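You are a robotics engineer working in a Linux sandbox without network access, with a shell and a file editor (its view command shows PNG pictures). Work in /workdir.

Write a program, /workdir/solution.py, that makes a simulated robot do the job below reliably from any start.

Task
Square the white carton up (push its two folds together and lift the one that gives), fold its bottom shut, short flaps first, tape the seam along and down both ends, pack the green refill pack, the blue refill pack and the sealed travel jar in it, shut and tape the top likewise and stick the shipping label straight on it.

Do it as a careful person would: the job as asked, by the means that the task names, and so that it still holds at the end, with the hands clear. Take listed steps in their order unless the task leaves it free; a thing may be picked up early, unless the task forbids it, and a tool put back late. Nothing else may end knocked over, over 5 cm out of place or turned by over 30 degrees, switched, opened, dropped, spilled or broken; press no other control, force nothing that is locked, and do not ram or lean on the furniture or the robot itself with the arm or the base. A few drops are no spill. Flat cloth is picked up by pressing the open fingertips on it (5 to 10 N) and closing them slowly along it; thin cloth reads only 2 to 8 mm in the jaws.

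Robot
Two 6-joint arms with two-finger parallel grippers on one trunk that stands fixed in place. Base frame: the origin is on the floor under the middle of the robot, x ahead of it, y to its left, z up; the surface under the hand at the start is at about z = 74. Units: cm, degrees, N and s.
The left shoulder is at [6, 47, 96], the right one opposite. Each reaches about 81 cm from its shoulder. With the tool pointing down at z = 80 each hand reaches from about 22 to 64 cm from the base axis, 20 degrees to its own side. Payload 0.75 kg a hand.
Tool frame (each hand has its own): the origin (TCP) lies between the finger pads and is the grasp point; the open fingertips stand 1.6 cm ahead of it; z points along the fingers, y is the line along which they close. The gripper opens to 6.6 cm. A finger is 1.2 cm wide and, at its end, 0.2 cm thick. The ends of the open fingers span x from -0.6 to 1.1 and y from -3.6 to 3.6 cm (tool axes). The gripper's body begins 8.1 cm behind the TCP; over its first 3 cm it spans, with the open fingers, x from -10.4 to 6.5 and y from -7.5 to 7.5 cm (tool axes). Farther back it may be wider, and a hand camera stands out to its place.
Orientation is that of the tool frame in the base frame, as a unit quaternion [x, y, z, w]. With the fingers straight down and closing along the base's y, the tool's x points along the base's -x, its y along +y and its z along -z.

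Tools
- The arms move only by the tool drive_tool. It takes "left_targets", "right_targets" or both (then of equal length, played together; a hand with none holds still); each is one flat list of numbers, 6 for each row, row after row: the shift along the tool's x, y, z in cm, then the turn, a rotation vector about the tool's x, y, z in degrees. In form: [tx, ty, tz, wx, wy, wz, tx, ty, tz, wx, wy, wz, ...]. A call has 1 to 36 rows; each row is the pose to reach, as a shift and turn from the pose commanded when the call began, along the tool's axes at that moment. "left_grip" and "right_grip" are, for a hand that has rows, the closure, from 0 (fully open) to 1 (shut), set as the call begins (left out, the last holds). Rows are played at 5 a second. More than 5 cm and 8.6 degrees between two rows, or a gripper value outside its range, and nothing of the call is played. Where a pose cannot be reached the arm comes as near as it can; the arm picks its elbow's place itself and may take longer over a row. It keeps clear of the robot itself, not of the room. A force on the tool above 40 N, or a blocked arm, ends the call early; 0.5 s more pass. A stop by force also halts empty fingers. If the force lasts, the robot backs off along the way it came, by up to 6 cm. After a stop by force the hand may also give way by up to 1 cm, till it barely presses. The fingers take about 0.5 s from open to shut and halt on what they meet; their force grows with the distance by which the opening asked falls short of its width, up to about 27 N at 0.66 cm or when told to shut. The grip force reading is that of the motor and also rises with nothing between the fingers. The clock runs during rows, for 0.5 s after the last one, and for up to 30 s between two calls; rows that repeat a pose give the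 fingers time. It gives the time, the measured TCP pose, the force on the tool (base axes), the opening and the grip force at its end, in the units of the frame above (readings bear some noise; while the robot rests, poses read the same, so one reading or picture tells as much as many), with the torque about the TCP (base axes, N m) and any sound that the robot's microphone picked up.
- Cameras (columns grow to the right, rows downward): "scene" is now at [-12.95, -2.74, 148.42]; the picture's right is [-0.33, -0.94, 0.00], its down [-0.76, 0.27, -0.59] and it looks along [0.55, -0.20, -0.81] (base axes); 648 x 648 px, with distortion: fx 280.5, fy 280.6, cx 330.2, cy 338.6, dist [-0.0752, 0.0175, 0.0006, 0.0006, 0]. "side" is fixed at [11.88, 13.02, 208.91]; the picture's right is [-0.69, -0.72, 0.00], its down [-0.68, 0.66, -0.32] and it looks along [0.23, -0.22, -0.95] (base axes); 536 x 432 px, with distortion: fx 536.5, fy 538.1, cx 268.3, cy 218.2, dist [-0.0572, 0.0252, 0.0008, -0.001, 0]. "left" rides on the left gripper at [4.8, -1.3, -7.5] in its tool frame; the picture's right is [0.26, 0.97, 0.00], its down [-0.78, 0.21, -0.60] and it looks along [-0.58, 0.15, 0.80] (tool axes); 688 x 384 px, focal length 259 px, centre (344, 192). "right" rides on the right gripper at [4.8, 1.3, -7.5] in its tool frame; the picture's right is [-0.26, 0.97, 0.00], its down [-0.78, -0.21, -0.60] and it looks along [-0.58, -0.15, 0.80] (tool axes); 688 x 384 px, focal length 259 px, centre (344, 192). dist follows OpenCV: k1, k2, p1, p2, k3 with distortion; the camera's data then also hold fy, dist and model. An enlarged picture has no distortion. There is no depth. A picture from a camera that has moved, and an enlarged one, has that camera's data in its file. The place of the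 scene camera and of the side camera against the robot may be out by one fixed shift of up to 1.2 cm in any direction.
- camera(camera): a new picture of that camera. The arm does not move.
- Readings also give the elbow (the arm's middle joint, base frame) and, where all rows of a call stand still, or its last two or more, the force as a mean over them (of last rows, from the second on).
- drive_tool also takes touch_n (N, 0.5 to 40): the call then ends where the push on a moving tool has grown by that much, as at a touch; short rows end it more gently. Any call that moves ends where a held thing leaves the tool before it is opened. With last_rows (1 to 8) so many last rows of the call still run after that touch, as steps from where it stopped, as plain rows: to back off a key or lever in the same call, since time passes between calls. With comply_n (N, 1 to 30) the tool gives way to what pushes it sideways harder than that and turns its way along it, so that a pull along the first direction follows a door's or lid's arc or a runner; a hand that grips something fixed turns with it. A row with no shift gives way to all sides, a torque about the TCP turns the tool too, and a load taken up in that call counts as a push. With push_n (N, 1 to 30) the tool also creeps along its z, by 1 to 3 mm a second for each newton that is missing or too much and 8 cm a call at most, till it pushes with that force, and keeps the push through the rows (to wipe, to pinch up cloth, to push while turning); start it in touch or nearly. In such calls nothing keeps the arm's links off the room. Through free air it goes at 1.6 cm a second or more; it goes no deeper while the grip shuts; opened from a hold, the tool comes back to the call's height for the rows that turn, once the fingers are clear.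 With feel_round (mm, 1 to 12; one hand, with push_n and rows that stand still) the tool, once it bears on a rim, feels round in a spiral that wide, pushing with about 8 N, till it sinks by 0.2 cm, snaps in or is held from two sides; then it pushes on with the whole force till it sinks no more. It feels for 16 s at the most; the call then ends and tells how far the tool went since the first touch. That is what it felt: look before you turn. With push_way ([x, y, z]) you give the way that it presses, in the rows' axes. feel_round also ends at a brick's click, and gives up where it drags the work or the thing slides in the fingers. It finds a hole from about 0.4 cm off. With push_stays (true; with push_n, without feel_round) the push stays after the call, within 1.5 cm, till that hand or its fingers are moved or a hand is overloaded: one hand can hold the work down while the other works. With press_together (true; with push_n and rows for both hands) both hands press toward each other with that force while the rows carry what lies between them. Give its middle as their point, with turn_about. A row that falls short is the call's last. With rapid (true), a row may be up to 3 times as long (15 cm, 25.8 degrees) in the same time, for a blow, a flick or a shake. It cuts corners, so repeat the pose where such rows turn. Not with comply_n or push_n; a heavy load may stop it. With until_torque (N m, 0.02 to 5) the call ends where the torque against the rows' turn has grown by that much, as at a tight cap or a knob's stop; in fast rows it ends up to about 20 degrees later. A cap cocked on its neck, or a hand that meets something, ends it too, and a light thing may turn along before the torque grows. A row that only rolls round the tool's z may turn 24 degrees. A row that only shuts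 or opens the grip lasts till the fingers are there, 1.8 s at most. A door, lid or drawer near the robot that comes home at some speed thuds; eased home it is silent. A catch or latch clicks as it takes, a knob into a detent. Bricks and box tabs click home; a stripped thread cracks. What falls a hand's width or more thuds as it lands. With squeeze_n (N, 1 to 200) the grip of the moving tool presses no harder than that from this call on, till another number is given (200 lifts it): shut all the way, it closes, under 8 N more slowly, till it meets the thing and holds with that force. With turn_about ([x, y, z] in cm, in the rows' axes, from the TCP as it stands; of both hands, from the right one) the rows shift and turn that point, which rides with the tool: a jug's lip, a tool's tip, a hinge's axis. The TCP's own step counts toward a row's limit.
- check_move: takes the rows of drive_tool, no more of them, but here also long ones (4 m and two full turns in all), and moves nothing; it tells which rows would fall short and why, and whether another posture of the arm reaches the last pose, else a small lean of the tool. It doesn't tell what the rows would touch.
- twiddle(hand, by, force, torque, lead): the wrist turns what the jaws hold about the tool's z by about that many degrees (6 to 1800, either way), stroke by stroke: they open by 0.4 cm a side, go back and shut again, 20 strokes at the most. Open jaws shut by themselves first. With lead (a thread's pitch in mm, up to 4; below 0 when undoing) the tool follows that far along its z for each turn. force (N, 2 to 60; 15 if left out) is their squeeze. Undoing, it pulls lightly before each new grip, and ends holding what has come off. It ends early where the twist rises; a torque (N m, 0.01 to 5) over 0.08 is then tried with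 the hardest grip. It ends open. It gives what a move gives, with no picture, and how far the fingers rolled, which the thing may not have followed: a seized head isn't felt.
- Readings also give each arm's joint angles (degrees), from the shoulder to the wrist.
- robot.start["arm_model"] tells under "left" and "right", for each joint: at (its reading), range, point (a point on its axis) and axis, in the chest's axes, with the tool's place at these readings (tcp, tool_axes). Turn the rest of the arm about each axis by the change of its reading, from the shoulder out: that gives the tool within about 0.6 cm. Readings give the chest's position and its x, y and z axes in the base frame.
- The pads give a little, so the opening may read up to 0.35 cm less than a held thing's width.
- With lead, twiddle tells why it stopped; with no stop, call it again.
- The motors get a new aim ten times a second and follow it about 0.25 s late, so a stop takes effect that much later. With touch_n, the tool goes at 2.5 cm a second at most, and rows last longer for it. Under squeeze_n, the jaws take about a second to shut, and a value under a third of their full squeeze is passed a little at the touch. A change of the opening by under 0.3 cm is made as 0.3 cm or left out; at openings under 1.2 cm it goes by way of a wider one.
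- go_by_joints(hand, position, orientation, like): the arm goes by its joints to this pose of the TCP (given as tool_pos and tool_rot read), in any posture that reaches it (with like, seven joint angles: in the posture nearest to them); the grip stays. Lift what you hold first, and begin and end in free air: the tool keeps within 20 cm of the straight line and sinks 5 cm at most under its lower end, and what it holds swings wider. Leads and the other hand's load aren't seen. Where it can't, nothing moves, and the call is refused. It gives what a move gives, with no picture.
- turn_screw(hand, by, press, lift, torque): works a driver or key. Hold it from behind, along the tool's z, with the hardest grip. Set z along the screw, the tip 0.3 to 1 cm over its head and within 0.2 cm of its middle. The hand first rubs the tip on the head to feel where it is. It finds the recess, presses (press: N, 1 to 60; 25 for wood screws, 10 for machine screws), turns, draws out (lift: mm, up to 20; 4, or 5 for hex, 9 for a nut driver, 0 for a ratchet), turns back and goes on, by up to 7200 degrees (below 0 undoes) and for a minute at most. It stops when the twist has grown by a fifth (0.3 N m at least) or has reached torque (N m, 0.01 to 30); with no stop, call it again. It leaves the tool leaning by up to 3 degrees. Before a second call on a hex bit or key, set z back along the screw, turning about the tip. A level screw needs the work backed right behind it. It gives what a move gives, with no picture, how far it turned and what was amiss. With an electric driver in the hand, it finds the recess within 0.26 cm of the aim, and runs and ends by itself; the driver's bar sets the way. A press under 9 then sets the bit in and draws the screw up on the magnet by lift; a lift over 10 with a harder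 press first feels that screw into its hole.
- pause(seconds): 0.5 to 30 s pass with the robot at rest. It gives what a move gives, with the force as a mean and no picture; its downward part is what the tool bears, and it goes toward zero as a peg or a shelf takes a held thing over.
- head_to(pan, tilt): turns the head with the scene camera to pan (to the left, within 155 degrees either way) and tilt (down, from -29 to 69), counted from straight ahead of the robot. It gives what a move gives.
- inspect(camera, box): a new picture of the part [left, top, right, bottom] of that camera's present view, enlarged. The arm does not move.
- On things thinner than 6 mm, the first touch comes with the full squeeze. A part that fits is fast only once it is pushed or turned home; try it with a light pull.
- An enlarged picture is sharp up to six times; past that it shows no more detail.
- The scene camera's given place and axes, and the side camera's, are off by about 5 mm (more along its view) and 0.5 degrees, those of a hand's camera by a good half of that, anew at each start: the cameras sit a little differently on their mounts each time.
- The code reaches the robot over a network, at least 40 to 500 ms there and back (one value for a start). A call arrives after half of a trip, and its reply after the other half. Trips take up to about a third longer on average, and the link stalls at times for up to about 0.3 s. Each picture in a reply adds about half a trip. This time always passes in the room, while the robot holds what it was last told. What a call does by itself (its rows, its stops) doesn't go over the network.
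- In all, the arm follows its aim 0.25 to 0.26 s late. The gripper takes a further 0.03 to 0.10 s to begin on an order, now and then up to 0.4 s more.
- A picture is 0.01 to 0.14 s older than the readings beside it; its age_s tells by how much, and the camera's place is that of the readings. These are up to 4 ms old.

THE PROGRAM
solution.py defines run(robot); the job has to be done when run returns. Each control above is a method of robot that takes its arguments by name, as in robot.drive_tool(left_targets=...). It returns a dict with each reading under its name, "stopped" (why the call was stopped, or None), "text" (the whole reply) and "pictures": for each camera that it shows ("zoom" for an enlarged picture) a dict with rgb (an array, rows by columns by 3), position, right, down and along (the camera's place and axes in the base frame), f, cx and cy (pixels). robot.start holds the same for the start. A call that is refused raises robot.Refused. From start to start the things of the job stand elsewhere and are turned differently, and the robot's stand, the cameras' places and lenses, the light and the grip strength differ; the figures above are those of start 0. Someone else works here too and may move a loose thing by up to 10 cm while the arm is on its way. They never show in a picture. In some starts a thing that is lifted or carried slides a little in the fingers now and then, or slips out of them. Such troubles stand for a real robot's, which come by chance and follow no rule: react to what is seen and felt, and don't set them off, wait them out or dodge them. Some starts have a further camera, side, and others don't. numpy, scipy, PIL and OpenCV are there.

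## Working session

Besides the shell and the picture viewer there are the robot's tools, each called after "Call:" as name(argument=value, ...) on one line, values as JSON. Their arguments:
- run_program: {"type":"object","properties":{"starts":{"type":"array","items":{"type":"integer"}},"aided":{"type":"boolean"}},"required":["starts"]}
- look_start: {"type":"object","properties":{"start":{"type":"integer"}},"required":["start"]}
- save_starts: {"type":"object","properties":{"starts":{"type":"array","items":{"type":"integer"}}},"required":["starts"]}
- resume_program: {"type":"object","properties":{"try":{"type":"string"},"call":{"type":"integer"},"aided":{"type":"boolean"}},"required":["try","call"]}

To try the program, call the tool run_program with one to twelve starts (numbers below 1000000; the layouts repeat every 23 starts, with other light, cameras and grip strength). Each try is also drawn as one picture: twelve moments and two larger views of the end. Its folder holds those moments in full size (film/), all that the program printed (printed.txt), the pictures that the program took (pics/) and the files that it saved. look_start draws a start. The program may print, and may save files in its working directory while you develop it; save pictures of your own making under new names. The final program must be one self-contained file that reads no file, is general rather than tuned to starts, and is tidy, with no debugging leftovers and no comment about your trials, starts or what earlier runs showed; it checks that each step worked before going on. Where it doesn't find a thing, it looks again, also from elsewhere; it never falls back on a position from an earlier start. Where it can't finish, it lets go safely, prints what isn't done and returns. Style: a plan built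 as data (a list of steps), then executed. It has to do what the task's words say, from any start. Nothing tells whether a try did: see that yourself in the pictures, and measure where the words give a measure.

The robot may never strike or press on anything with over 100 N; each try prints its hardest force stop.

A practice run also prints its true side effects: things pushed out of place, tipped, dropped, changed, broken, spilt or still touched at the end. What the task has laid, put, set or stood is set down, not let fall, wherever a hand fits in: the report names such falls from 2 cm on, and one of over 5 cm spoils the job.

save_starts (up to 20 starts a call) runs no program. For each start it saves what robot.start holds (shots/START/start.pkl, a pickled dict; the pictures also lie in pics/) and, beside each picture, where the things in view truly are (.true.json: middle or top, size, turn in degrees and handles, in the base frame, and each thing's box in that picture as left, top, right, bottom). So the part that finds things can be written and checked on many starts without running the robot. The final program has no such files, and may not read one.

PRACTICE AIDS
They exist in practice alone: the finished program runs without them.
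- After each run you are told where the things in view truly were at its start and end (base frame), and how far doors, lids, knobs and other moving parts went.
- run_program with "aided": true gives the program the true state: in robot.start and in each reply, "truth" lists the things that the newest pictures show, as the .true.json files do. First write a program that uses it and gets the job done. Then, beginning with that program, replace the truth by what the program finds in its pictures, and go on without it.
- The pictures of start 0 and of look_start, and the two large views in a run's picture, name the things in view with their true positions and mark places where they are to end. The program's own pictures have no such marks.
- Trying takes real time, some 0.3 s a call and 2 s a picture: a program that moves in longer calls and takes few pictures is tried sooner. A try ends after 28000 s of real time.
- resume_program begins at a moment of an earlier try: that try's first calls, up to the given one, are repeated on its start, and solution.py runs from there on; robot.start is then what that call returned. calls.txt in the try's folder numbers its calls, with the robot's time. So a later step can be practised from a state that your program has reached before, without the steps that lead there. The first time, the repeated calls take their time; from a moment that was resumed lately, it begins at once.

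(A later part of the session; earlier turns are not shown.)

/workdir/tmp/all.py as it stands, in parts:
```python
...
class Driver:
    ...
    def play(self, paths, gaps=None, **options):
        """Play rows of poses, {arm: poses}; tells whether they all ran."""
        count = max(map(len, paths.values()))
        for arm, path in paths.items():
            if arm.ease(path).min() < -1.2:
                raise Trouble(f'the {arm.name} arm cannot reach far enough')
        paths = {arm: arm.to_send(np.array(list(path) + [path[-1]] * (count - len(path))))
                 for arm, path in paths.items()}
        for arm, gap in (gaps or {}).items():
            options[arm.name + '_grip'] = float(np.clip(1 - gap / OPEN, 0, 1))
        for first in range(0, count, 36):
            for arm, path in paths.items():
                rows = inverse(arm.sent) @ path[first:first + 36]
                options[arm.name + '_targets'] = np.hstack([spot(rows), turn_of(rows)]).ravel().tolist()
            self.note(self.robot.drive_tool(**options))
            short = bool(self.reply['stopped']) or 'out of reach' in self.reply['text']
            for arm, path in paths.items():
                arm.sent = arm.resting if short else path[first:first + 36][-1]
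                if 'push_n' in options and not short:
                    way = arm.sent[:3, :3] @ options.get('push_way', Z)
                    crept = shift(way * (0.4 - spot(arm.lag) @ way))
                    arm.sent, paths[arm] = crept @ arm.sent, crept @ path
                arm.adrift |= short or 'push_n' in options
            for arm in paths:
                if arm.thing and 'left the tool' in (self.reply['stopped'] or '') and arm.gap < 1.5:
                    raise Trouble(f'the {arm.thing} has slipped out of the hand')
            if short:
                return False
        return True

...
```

```bash
cd /workdir && sed -n '/^#14 /,/call 583/p' runs/149_start1156/log.txt | cut -c1-190; sed -n '/^#8 /,/^TROUBLE 10/p' runs/149_start1156/log.txt | sed -E 's/drive_tool//' | cut -c1-170; head -12 runs/149_start1156/log.txt | cut -c1-170
```

```text
#14 check_tape done: call 448 t=927 cpu 2 margin 0.9 rss 376
   v87 taped (30.8 -13.0 93.7 y-89) q 0.66 10.5 
   v88 taped (30.8 -13.0 93.7 y-89) q 0.68 10.5  || box [-0.1  0.6 -0.2] y0 t2 bbf=90 fbf=90
   v89 carried q 0.50 [-0.8  0.6  0. ] [0.1 0.  1. ] true (array([-1.2,  0.5,  0.3]), array([ 0.7, -0.3, 57. ]))
   v90 top (35.8 5.3 86.3 y-109) sh 90 [ 2. -0.  1. -0.] q 0.46 
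#15 turn_over done: call 465 t=976 cpu 5 margin 1.4 rss 376
   v91 top (35.9 5.4 86.3 y-110) sh 90 [ 2. -0.  1. -0.] q 0.39 true (35.9 5.7 y-110) z 86.2 tilt 0 sh 87 btf=1 ftf=0 ltf=1 rtf=0
   v92 top (35.9 5.4 86.3 y-110) sh 90 [  2.  -0.   1. -30.] q 0.09 true (24.8 -78.0 y-172) z 104.7 tilt 26 sh 88 btf=0 ftf=-30 ltf=-1 rtf=0
TROUBLE 16 spread_flap () Trouble('the carton is not to be seen') [('spread_flap', 2084), ('see_standing', 2449), ('see_standing', 1145)] call 478
   at l tip [ 22.1  52.  106.7] err [0.4 0.  0.3] F [6.3 1.5 4.1] w 4.96 ease 7.0
   at r tip [ 21.7 -70.3 106.2] err [ 0.1 -0.3 -0.2] F [ 4.6 -6.9  1.2] w 0.0 ease 8.3
Could not spread its far flap: the carton is not to be seen.
   withdrawn right
   withdrawn left
   v94 top (35.9 5.4 86.3 y-110) sh 90 [  2.  -0.   1. -30.] q 0.16 true (23.5 -76.7 y-178) z 105.3 tilt 27 sh 88 btf=0 ftf=-30 ltf=-1 rtf=0
   v95 top (32.9 -1.4 86.3 y-88) sh 90 [  2.  -0.   1. -30.] q 0.42 true (33.3 -1.2 y-89) z 86.2 tilt 0 sh 88 btf=0 ftf=-24 ltf=-1 rtf=0
   v96 top (32.6 -1.6 86.3 y-87) sh 90 [  2.  -0.   1. -30.] q 0.46 true (33.3 -1.2 y-89) z 86.2 tilt 0 sh 88 btf=0 ftf=-24 ltf=-1 rtf=0
   v97 top (33.3 -1.4 86.3 y-88) sh 90 [  2.  -0.  -3. -38.] q 0.44 
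#16 spread_flap done: call 499 t=1067 cpu 5 margin 1.4 rss 376
   v98 hand green pack (32.7 27.8 76.0 y179) -> (32.6 27.6 76.0 y-180) q 0.96
   v99 top (33.1 -1.5 86.3 y-87) sh 90 [  2.  -0.  -3. -38.] q 0.35 true (33.4 -1.2 y-89) z 86.2 tilt 0 sh 88 btf=0 ftf=-48 ltf=-1 rtf=0
   lowered in 3 calls, off [-0.  -0.1 -0.1] aside [ 0. -0. -0.] F [-6.9 11.7 11.8]
   v100 green pack q 0.90 (-7.7 0.9 -9.6 y-95) inside True true [-7.7  1.4 -9.6] y85 t0 || box [-0.3  0.3 -0. ] y-2 t0 btf=0 ftf=-48
#17 pack done: call 520 t=1105 cpu 4 margin 1.4 rss 376
   v101 hand blue pack (47.7 33.8 76.0 y0) -> (47.6 33.7 76.0 y1) q 0.91
   v102 top (33.3 -1.4 86.3 y-87) sh 90 [  2.  -0.  -3. -38.] q 0.33 true (33.4 -1.2 y-89) z 86.2 tilt 0 sh 88 btf=0 ftf=-48 ltf=-2 rtf=0
   lowered in 3 calls, off [0.2 0.2 0. ] aside [-0. -0. -0.] F [-5.  10.  11.8]
   v103 blue pack q 0.86 (6.6 0.9 -9.6 y94) inside True true [ 6.5  1.4 -9.6] y-87 t0 | [-7.5  1.3 -9.6] y85 t0 || box [-0.2  0.2 -0. ] y-2 t0 btf=0 ftf=-48
#18 pack done: call 542 t=1146 cpu 6 margin 1.4 rss 376
   v104 top (33.1 -1.5 86.3 y-87) sh 90 [  2.  -0.  -3. -38.] q 0.36 true (33.5 -1.2 y-89) z 86.2 tilt 0 sh 88 btf=0 ftf=-48 ltf=-2 rtf=0
   v105 green pack q 0.88 (-7.6 0.9 -9.6 y-95) inside True true [ 6.4  1.6 -9.6] y-87 t0 | [-7.6  1.4 -9.6] y85 t0 || box [-0.3  0.3 -0. ] y-2 t0 btf=0 ftf=-48
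   v106 blue pack q 0.86 (6.5 1.1 -9.6 y94) inside True true [ 6.4  1.6 -9.6] y-87 t0 | [-7.6  1.4 -9.6] y85 t0 || box [-0.3  0.3 -0. ] y-2 t0 btf=0 ftf=-48
   v107 hand jar (59.6 33.6 79.1 y0) -> (59.6 33.5 79.1 y0) q 0.88
TROUBLE 19 pack ('jar', 0) Trouble('the left arm cannot reach far enough') [('pack', 2141), ('travel', 428)] call 556
   at l tip [59.2 33.7 83.6] err [-0.4  0.2 -1.8] F [ 1.7  0.2 -8.6] w 5.47 ease 8.4
   at r tip [ 21.6 -70.  106.2] err [-0.   0.  -0.2] F [ 1.2 -0.1  0.6] w 0.0 ease 8.4
Could not pack the travel jar: the left arm cannot reach far enough.
   withdrawn right
   withdrawn left
   v109 top (33.0 -1.6 86.3 y-90) sh 90 [ -1.   1.  -1. -42.] q 0.42 
   v110 top (33.0 -1.6 86.3 y-90) sh 90 [ -1.   1.  -1. -42.] q 0.38 true (33.5 -1.2 y-89) z 86.2 tilt 0 sh 88 btf=0 ftf=-48 ltf=-2 rtf=0
   v111 green pack q 0.85 (-7.8 0.8 -9.6 y-93) inside True true [ 6.2  2.  -9.6] y-84 t0 | [-7.8  1.3 -9.6] y88 t0 || box [-0.4  0.5 -0. ] y0 t0 btf=0 ftf=-48
   v112 blue pack q 0.88 (6.3 1.6 -9.6 y96) inside True true [ 6.2  2.  -9.6] y-84 t0 | [-7.8  1.3 -9.6] y88 t0 || box [-0.4  0.5 -0. ] y0 t0 btf=0 ftf=-48
   v113 hand jar (59.4 33.4 79.1 y0) -> (59.3 33.6 79.1 y0) q 0.88
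TROUBLE 19 pack ('jar', 0) Trouble('the left arm cannot reach far enough') [('pack', 2141), ('travel', 428)] call 583
#8 take_gun done: call 214 t=477 cpu 3 margin 0.9 rss 376
   v25 held q 0.84 err [ 0.4 -0.1 -0.1] grip [-24.9   3.4  -0.3] pitch 29 off -1.7 1.5 | roller [-14.4   0.4  -3.7] lean 15 tilt 1.2 yaw -0.9
   v26 held q 0.80 err [ 0.4 -0.6  0. ] grip [-24.9   3.4  -0.4] pitch 29 off -2.0 1.2 | roller [-13.8   0.2  -7.1] lean 12 tilt -0.9 yaw -2.2
   v27 held q 0.80 err [ 0.2 -0.2  0. ] grip [-24.8   3.4  -0.3] pitch 29 off -2.4 1.0 | roller [-14.    0.4  -6.2] lean 12 tilt 0.0 yaw -3.0
#9 reach_wall done: call 223 t=493 cpu 3 margin 0.9 rss 376
   v28 held q 0.81 err [0.3 0.  0.1] grip [-24.9   3.5  -0.2] pitch 27 off 4.9 -0.7 | roller [-12.4   0.5  -5.4] lean 14 tilt 0.0 yaw 1.5
   v29 held q 0.79 err [ 0.3 -0.1 -0.1] grip [-24.9   3.5  -0.3] pitch 27 off 5.1 1.0 | roller [-12.3   0.5  -5.4] lean 14 tilt 0.1 yaw 0.0
   [233 ]  ['heard: rip']
   v30 held q 0.81 err [ 0.4 -0.1 -0.1] grip [-25.    3.6  -0.3] pitch 28 off 5.3 1.7 | roller [-11.9  -0.1  -4.2] lean 16 tilt 0.0 yaw -1.3
   v31 held q 0.84 err [ 0.4 -0.3 -0.2] grip [-25.    3.6  -0.3] pitch 28 off 5.2 1.7 | roller [-11.7   0.1  -2.2] lean 20 tilt 0.0 yaw -1.3
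   v32 held q 0.83 err [ 0.3  0.  -0.2] grip [-25.1   3.4  -0.2] pitch 27 off 3.9 1.2 | roller [-10.7   0.7   1.2] lean 23 tilt 1.0 yaw -0.6
   v33 held q 0.82 err [ 0.5  0.  -0.5] grip [-25.1   3.5  -0.2] pitch 25 off 4.1 2.4 | roller [-10.7   0.8   1.6] lean 23 tilt 2.8 yaw -1.2
   v34 held q 0.82 err [ 0.3  0.3 -0.8] grip [-25.1   3.5  -0.1] pitch 24 off 3.6 2.2 | roller [-10.5   0.5   1.7] lean 23 tilt 3.8 yaw -0.6
   v35 held q 0.81 err [ 0.3  0.5 -0.9] grip [-25.1   3.5  -0.1] pitch 23 off 3.8 3.4 | roller [-10.5   0.2   2. ] lean 23 tilt 5.1 yaw -1.4
   v36 held q 0.78 err [ 0.2  0.7 -1.3] grip [-25.1   3.5  -0.1] pitch 22 off 3.2 2.9 | roller [-10.1  -0.1   2.6] lean 22 tilt 6.1 yaw -0.7
TROUBLE 10 tape_left_wall () Trouble('the roller does not get onto the carton') [('tape_left_wall', 1918)] call 248
#8 take_gun done: call 312 t=686 cpu 3 margin 0.9 rss 376
   v48 held q 0.84 err [ 0.3 -0.1 -0.1] grip [-24.9   3.3  -0.3] pitch 29 off -2.3 -0.0 | roller [-14.2   0.1  -4. ] lean 14 tilt 0.2 yaw -0.3
   v49 held q 0.84 err [ 0.2 -0.1 -0. ] grip [-24.9   3.4  -0.4] pitch 29 off -2.3 -0.7 | roller [-14.1   0.2  -5.8] lean 13 tilt -1.0 yaw -2.1
#9 reach_wall done: call 318 t=698 cpu 1 margin 0.9 rss 376
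   v50 held q 0.84 err [ 0.3 -0.3  0.2] grip [-25.    3.5  -0.4] pitch 28 off 4.3 0.7 | roller [-12.2   0.4  -6. ] lean 13 tilt -1.0 yaw -0.6
   v51 held q 0.85 err [ 0.2 -0.2  0.1] grip [-25.    3.5  -0.4] pitch 29 off 4.5 2.2 | roller [-12.2   0.4  -6. ] lean 13 tilt -0.9 yaw -2.3
   v52 held q 0.85 err [ 0.6 -0.1 -0.1] grip [-25.1   3.5  -0.3] pitch 28 off 5.4 0.7 | roller [-12.4   0.3  -4.4] lean 17 tilt -0.9 yaw -0.9
   [330 ]  ['heard: rip']
   v53 held q 0.84 err [ 0.2 -0.1 -0. ] grip [-25.    3.4  -0.3] pitch 28 off 4.7 0.5 | roller [-12.    0.1  -2. ] lean 20 tilt -1.0 yaw -0.8
   [332 ]  ['heard: rip']
   [334 ]  ['heard: rip']
   v54 held q 0.84 err [ 0.4  0.  -0.3] grip [-25.2   3.4  -0.4] pitch 30 off 1.2 2.0 | roller [-9.6  0.2  1.4] lean 21 tilt -1.0 yaw -3.1
#10 tape_left_wall done: call 335 t=719 cpu 4 margin 0.9 rss 376
   v55 seam (31.8 -13.4 93.7 y-91) q 0.45 laid -10.5  || box [-0.2  0.4 -0. ] y2 t0 bbf=90 fbf=90
   v56 held q 0.82 err [ 0.4 -0.3  0.1] grip [-25.1   3.4  -0.4] pitch 30 off 0.9 0.7 | roller [-9.3  0.3  1.5] lean 22 tilt -1.0 yaw -2.1
   v57 seam (31.8 -13.3 93.7 y-90) q 0.57 laid -9.5  || box [-0.   0.5 -0. ] y1 t0 bbf=90 fbf=90
   v58 held q 0.82 err [ 0.6  0.1 -0.3] grip [-25.1   3.5  -0.4] pitch 31 off 1.3 0.7 | roller [-9.2  0.6  1.4] lean 23 tilt -0.9 yaw -0.8
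   [343 ]  ['heard: rip']
   [344 ]  ['heard: rip']
   v59 held q 0.79 err [ 0.4 -0.3  0.2] grip [-25.1   3.4  -0.4] pitch 30 off -1.4 1.2 | roller [-9.1  0.4  2.5] lean 20 tilt -1.0 yaw -3.1
   [348 ]  ['heard: rip']
   v60 held q 0.82 err [ 0.5  0.1 -0. ] grip [-25.1   3.4  -0.4] pitch 30 off -0.2 -0.2 | roller [-9.4  0.4  1.4] lean 23 tilt -1.0 yaw -1.8
   v61 seam (31.1 -13.3 93.7 y-90) q 0.53 laid -4.5  || box [-0.   0.7 -0.3] y0 t2 bbf=90 fbf=90
   v62 held q 0.79 err [ 0.2 -0.1  0.1] grip [-25.    3.5  -0.4] pitch 29 off 4.3 1.9 | roller [-9.5  1.2  1.1] lean 28 tilt 0.9 yaw -2.7
   [356 ]  ['heard: rip']
   v63 held q 0.85 err [ 0.5  0.  -0.3] grip [-25.1   3.3  -0.4] pitch 28 off -1.4 1.2 | roller [-8.9  0.6  2.4] lean 20 tilt 1.2 yaw -2.8
   v64 held q 0.84 err [ 0.5 -0.  -0.1] grip [-25.2   3.4  -0.4] pitch 27 off -1.4 0.2 | roller [-8.7 -0.   2.8] lean 19 tilt -1.0 yaw -4.0
   [364 ]  ['heard: rip']
   v65 held q 0.84 err [ 0.5  0.1 -0.2] grip [-25.2   3.4  -0.3] pitch 27 off -0.9 0.0 | roller [-9.4  0.2  1.2] lean 22 tilt 0.0 yaw -1.9
   v66 seam (31.2 -13.3 93.7 y-90) q 0.51 laid -10.5  || box [-0.   0.6 -0.3] y0 t2 bbf=90 fbf=90
   v67 held q 0.84 err [ 0.2 -0.1  0.1] grip [-25.1   3.5  -0.4] pitch 26 off 2.6 1.2 | roller [-9.3  0.2  1.2] lean 26 tilt 1.0 yaw -2.0
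   [373 ]  ['heard: rip']
   [374 ]  ['heard: rip']
   [375 ]  ['heard: rip']
   v68 seam (31.2 -13.3 93.7 y-90) q 0.45 laid -5.5  || box [-0.   0.7 -0.3] y0 t2 bbf=90 fbf=90
   v69 held q 0.83 err [ 0.3 -0.3 -0. ] grip [-25.    3.6  -0.4] pitch 26 off 5.4 2.6 | roller [-4.4  0.5  1.1] lean 30 tilt 1.0 yaw 1.0
   [378 ]  ['heard: rip']
   [379 ]  ['heard: rip']
   [381 ]  ['heard: rip']
   v70 seam (31.2 -13.3 93.7 y-90) q 0.41 laid 0.5  || box [-0.   0.7 -0.3] y0 t2 bbf=90 fbf=90
   v71 held q 0.84 err [ 0.3 -0.2  0. ] grip [-25.    3.5  -0.5] pitch 26 off 5.5 2.4 | roller [1.6 0.2 1.1] lean 33 tilt 0.9 yaw 1.2
   [384 ]  ['heard: rip']
   [385 ]  ['heard: rip']
   [386 ]  ['heard: rip']
   v72 seam (31.2 -13.3 93.7 y-90) q 0.42 laid 6.5  || box [-0.   0.6 -0.3] y0 t2 bbf=90 fbf=90
   v73 held q 0.88 err [ 0.1 -0.5  0. ] grip [-25.    3.6  -0.5] pitch 26 off 5.9 2.6 | roller [7.2 0.4 1.1] lean 37 tilt 0.8 yaw 2.8
   [391 ]  ['heard: rip']
   [393 ]  ['heard: rip']
   v74 seam (31.2 -13.3 93.7 y-90) q 0.39 laid 9.5  || box [ 0.1  0.4 -0.3] y1 t2 bbf=90 fbf=90
   v75 held q 0.86 err [ 0.4 -0.2 -0.1] grip [-25.    3.6  -0.5] pitch 26 off 7.7 1.9 | roller [9.6 0.5 1. ] lean 37 tilt 0.8 yaw 3.7
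#11 tape_top done: call 395 t=806 cpu 16 margin 0.9 rss 376
   v76 held q 0.87 err [ 0.5  0.1 -0.6] grip [-25.    3.5  -0.6] pitch 26 off -1.6 1.2 | roller [13.5 -0.1  0.2] lean 43 tilt 2.9 yaw -1.8
   v77 taped (31.0 -13.9 93.7 y-89) q 0.69 10.5  || box [ 0.   0.7 -0.3] y0 t2 bbf=90 fbf=90
   v78 held q 0.84 err [ -0.4   0.2 -16.7] grip [-25.3   3.4   0.8] pitch -28 off 18.9 2.0 | roller [15.  -0.3 14.1] lean 105 tilt 1.2 yaw 1.7
   [411 ]  ['heard: rip']
   v79 held q 0.86 err [ 0.9  0.3 -0.9] grip [-25.3   3.4  -0.6] pitch 24 off -5.6 -1.2 | roller [12.9  1.4 -3.1] lean 81 tilt 1.1 yaw 2.0
   [414 ]  ['heard: rip']
   v80 held q 0.83 err [ 1.   0.4 -1. ] grip [-25.3   3.3  -0.7] pitch 24 off -6.5 -2.0 | roller [12.9 -0.1 -1.3] lean 83 tilt 3.1 yaw 1.5
   [418 ]  ['heard: rip']
   v81 held q 0.85 err [ 0.9  0.3 -1. ] grip [-25.2   3.3  -0.7] pitch 24 off -5.9 -1.2 | roller [12.8 -0.3 -2.7] lean 85 tilt 4.1 yaw 1.8
   [420 ]  ['heard: rip']
#12 tape_right_wall done: call 431 t=887 cpu 6 margin 0.9 rss 376
   v82 held q 0.81 err [ 0.3 -0.3 -0.4] grip [-24.8   3.4  -0.5] pitch 22 off -6.8 -1.5 | roller [18.9  0.  -1.7] lean 35 tilt 0.9 yaw -1.2
   [433 ]  ['heard: snap']
#13 put_gun_back done: call 440 t=909 cpu 2 margin 0.9 rss 376
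   v83 taped (30.8 -13.0 93.7 y-89) q 0.66 10.5 
   v84 seam (30.8 -13.1 93.7 y-89) q 0.60 laid 10.5 
   v85 wall left 6.25
   v86 wall right 6.0
#14 check_tape done: call 448 t=927 cpu 2 margin 0.9 rss 376
   v87 taped (30.8 -13.0 93.7 y-89) q 0.66 10.5 
   v88 taped (30.8 -13.0 93.7 y-89) q 0.68 10.5  || box [-0.1  0.6 -0.2] y0 t2 bbf=90 fbf=90
   v89 carried q 0.50 [-0.8  0.6  0. ] [0.1 0.  1. ] true (array([-1.2,  0.5,  0.3]), array([ 0.7, -0.3, 57. ]))
   v90 top (35.8 5.3 86.3 y-109) sh 90 [ 2. -0.  1. -0.] q 0.46 
#15 turn_over done: call 465 t=976 cpu 5 margin 1.4 rss 376
   v91 top (35.9 5.4 86.3 y-110) sh 90 [ 2. -0.  1. -0.] q 0.39 true (35.9 5.7 y-110) z 86.2 tilt 0 sh 87 btf=1 ftf=0 ltf=1 rtf=0
   v92 top (35.9 5.4 86.3 y-110) sh 90 [  2.  -0.   1. -30.] q 0.09 true (24.8 -78.0 y-172) z 104.7 tilt 26 sh 88 btf=0 ftf=-30 ltf=-1 rtf=0
TROUBLE 16 spread_flap () Trouble('the carton is not to be seen') [('spread_flap', 2084), ('see_standing', 2449), ('see_standing', 1145)] call 478
   at l tip [ 22.1  52.  106.7] err [0.4 0.  0.3] F [6.3 1.5 4.1] w 4.96 ease 7.0
   at r tip [ 21.7 -70.3 106.2] err [ 0.1 -0.3 -0.2] F [ 4.6 -6.9  1.2] w 0.0 ease 8.3
Could not spread its far flap: the carton is not to be seen.
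   withdrawn right
   withdrawn left
   v94 top (35.9 5.4 86.3 y-110) sh 90 [  2.  -0.   1. -30.] q 0.16 true (23.5 -76.7 y-178) z 105.3 tilt 27 sh 88 btf=0 ftf=-30 ltf=-1 rtf=0
   v95 top (32.9 -1.4 86.3 y-88) sh 90 [  2.  -0.   1. -30.] q 0.42 true (33.3 -1.2 y-89) z 86.2 tilt 0 sh 88 btf=0 ftf=-24 ltf=-1 rtf=0
   v96 top (32.6 -1.6 86.3 y-87) sh 90 [  2.  -0.   1. -30.] q 0.46 true (33.3 -1.2 y-89) z 86.2 tilt 0 sh 88 btf=0 ftf=-24 ltf=-1 rtf=0
   v97 top (33.3 -1.4 86.3 y-88) sh 90 [  2.  -0.  -3. -38.] q 0.44 
#16 spread_flap done: call 499 t=1067 cpu 5 margin 1.4 rss 376
   v98 hand green pack (32.7 27.8 76.0 y179) -> (32.6 27.6 76.0 y-180) q 0.96
   v99 top (33.1 -1.5 86.3 y-87) sh 90 [  2.  -0.  -3. -38.] q 0.35 true (33.4 -1.2 y-89) z 86.2 tilt 0 sh 88 btf=0 ftf=-48 ltf=-1 rtf=0
   lowered in 3 calls, off [-0.  -0.1 -0.1] aside [ 0. -0. -0.] F [-6.9 11.7 11.8]
   v100 green pack q 0.90 (-7.7 0.9 -9.6 y-95) inside True true [-7.7  1.4 -9.6] y85 t0 || box [-0.3  0.3 -0. ] y-2 t0 btf=0 ftf=-48
#17 pack done: call 520 t=1105 cpu 4 margin 1.4 rss 376
   v101 hand blue pack (47.7 33.8 76.0 y0) -> (47.6 33.7 76.0 y1) q 0.91
   v102 top (33.3 -1.4 86.3 y-87) sh 90 [  2.  -0.  -3. -38.] q 0.33 true (33.4 -1.2 y-89) z 86.2 tilt 0 sh 88 btf=0 ftf=-48 ltf=-2 rtf=0
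   lowered in 3 calls, off [0.2 0.2 0. ] aside [-0. -0. -0.] F [-5.  10.  11.8]
   v103 blue pack q 0.86 (6.6 0.9 -9.6 y94) inside True true [ 6.5  1.4 -9.6] y-87 t0 | [-7.5  1.3 -9.6] y85 t0 || box [-0.2  0.2 -0. ] y-2 t0 btf=0 ftf=-48
#18 pack done: call 542 t=1146 cpu 6 margin 1.4 rss 376
   v104 top (33.1 -1.5 86.3 y-87) sh 90 [  2.  -0.  -3. -38.] q 0.36 true (33.5 -1.2 y-89) z 86.2 tilt 0 sh 88 btf=0 ftf=-48 ltf=-2 rtf=0
   v105 green pack q 0.88 (-7.6 0.9 -9.6 y-95) inside True true [ 6.4  1.6 -9.6] y-87 t0 | [-7.6  1.4 -9.6] y85 t0 || box [-0.3  0.3 -0. ] y-2 t0 btf=0 ftf=-48
   v106 blue pack q 0.86 (6.5 1.1 -9.6 y94) inside True true [ 6.4  1.6 -9.6] y-87 t0 | [-7.6  1.4 -9.6] y85 t0 || box [-0.3  0.3 -0. ] y-2 t0 btf=0 ftf=-48
   v107 hand jar (59.6 33.6 79.1 y0) -> (59.6 33.5 79.1 y0) q 0.88
TROUBLE 19 pack ('jar', 0) Trouble('the left arm cannot reach far enough') [('pack', 2141), ('travel', 428)] call 556
   at l tip [59.2 33.7 83.6] err [-0.4  0.2 -1.8] F [ 1.7  0.2 -8.6] w 5.47 ease 8.4
   at r tip [ 21.6 -70.  106.2] err [-0.   0.  -0.2] F [ 1.2 -0.1  0.6] w 0.0 ease 8.4
Could not pack the travel jar: the left arm cannot reach far enough.
   withdrawn right
   withdrawn left
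   v109 top (33.0 -1.6 86.3 y-90) sh 90 [ -1.   1.  -1. -42.] q 0.42 
   v110 top (33.0 -1.6 86.3 y-90) sh 90 [ -1.   1.  -1. -42.] q 0.38 true (33.5 -1.2 y-89) z 86.2 tilt 0 sh 88 btf=0 ftf=-48 ltf=-2 rtf=0
   v111 green pack q 0.85 (-7.8 0.8 -9.6 y-93) inside True true [ 6.2  2.  -9.6] y-84 t0 | [-7.8  1.3 -9.6] y88 t0 || box [-0.4  0.5 -0. ] y0 t0 btf=0 ftf=-48
   v112 blue pack q 0.88 (6.3 1.6 -9.6 y96) inside True true [ 6.2  2.  -9.6] y-84 t0 | [-7.8  1.3 -9.6] y88 t0 || box [-0.4  0.5 -0. ] y0 t0 btf=0 ftf=-48
   v113 hand jar (59.4 33.4 79.1 y0) -> (59.3 33.6 79.1 y0) q 0.88
TROUBLE 19 pack ('jar', 0) Trouble('the left arm cannot reach far enough') [('pack', 2141), ('travel', 428)] call 583
   at l tip [58.9 33.8 83.6] err [-0.6 -0.  -1.8] F [ 0.5 -0.3 -7.6] w 5.47 ease 8.7
   at r tip [ 21.7 -70.  106.3] err [ 0.   0.  -0.1] F [-0.3  0.8 -1.1] w 3.01 ease 8.3
Could not pack the travel jar: the left arm cannot reach far enough.
   withdrawn right
   withdrawn left
   v115 top (33.0 -1.7 86.3 y-89) sh 90 [ -3.   2.   0. -44.] q 0.40 
   v116 top (32.9 -1.8 86.3 y-89) sh 90 [ -3.   2.   0. -44.] q 0.42 true (33.5 -1.2 y-89) z 86.2 tilt 0 sh 88 btf=0 ftf=-48 ltf=-2 rtf=0
   v117 green pack q 0.86 (-7.9 1.0 -9.6 y-94) inside True true [ 6.1  2.  -9.6] y-85 t0 | [-7.9  1.5 -9.6] y87 t0 || box [-0.6  0.6 -0. ] y-1 t0 btf=0 ftf=-48
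   v118 blue pack q 0.85 (6.2 1.6 -9.6 y95) inside True true [ 6.1  2.  -9.6] y-85 t0 | [-7.9  1.5 -9.6] y87 t0 || box [-0.6  0.6 -0. ] y-1 t0 btf=0 ftf=-48
   v119 hand jar (59.2 33.7 79.1 y0) -> (59.2 33.8 79.1 y0) q 0.90
TROUBLE 19 pack ('jar', 0) Trouble('the left arm cannot reach far enough') [('pack', 2141), ('travel', 428)] call 610
   at l tip [58.8 34.1 83.6] err [-0.6  0.2 -1.8] F [ 2.3  0.1 -7.4] w 5.47 ease 8.8
   at r tip [ 21.6 -69.9 106.2] err [-0.   0.1 -0.2] F [ 0.2 -0.1 -0.2] w 3.01 ease 8.3
Could not pack the travel jar: the left arm cannot reach far enough.
   withdrawn right
   withdrawn left
   v121 top (32.9 -1.8 86.3 y-89) sh 90 [ -4.   3.   0. -47.] q 0.42 
   v122 top (32.9 -1.8 86.3 y-89) sh 90 [ -4.   3.   0. -47.] q 0.42 true (33.5 -1.2 y-89) z 86.2 tilt 0 sh 88 btf=0 ftf=-48 ltf=-2 rtf=0
   v123 green pack q 0.88 (-7.9 1.0 -9.6 y-94) inside True true [ 6.   2.  -9.6] y-85 t0 | [-8.   1.5 -9.6] y87 t0 || box [-0.6  0.6 -0. ] y-1 t0 btf=0 ftf=-48
   v124 blue pack q 0.86 (6.2 1.6 -9.6 y95) inside True true [ 6.   2.  -9.6] y-85 t0 | [-8.   1.5 -9.6] y87 t0 || box [-0.6  0.6 -0. ] y-1 t0 btf=0 ftf=-48
   v125 hand jar (59.0 33.8 79.1 y0) -> (58.9 34.0 79.1 y0) q 0.90
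TROUBLE 19 pack ('jar', 0) Trouble('the left arm cannot reach far enough') [('pack', 2141), ('travel', 428)] call 636
   at l tip [58.5 34.3 83.8] err [-0.5 -0.1 -1.7] F [ 0.9 -1.  -7.2] w 5.47 ease 9.0
   at r tip [ 21.6 -69.9 106.2] err [-0.   0.1 -0.2] F [ 0.2  0.7 -0.1] w 3.01 ease 8.3
Could not pack the travel jar: the left arm cannot reach far enough.
   withdrawn right
   withdrawn left
   v127 top (32.9 -1.8 86.3 y-88) sh 90 [ -3.   2.   0. -41.] q 0.41 
Not done: pack the travel jar; fold the short flaps of the top; shut and tape the top; stick the label on
   v1 lying (52.6 -18.7 74.0 y-93) sh 2 q 0.62 
edge 24.2 39.2 gun (69.9 -68.9 76.9 y-6) label (52.0 2.1 81.5 y30) ['(31.9 -15.2 76.0 y-104)', '(30.5 -0.6 76.0 y-92)', '(32.1 17.1 79.1 y0)']
   v2 lying (53.0 -18.8 74.0 y-93) sh 2 q 0.68 
edge 24.4 39.4 gun (70.2 -69.2 76.9 y-6) label (52.3 2.1 81.5 y30) ['(32.1 -15.3 76.0 y-104)', '(30.7 -0.6 76.0 y-91)', '(32.2 17.2 79.1 y0)']
#1 survey done: call 79 t=148 cpu 23 margin 0.0 rss 362
   v3 hand jar (32.2 17.2 79.1 y0) -> (32.2 17.4 79.1 y0) q 0.89
   v4 hand jar (60.0 33.4 79.1 y0) -> (59.6 33.6 79.1 y0) q 0.89
   v5 hand blue pack (30.7 -0.6 76.0 y-91) -> (30.9 -0.6 76.0 y-91) q 0.89
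   v6 hand blue pack (48.0 33.4 76.0 y0) -> (47.7 33.8 76.0 y0) q 0.85
   v7 hand green pack (32.1 -15.3 76.0 y-104) -> (32.1 -15.2 76.0 y-103) q 0.78
   v8 hand green pack (33.0 27.4 76.0 y180) -> (32.7 27.8 76.0 y179) q 0.75
#2 clear_goods done: call 122 t=234 cpu 4 margin 0.0 rss 362
```

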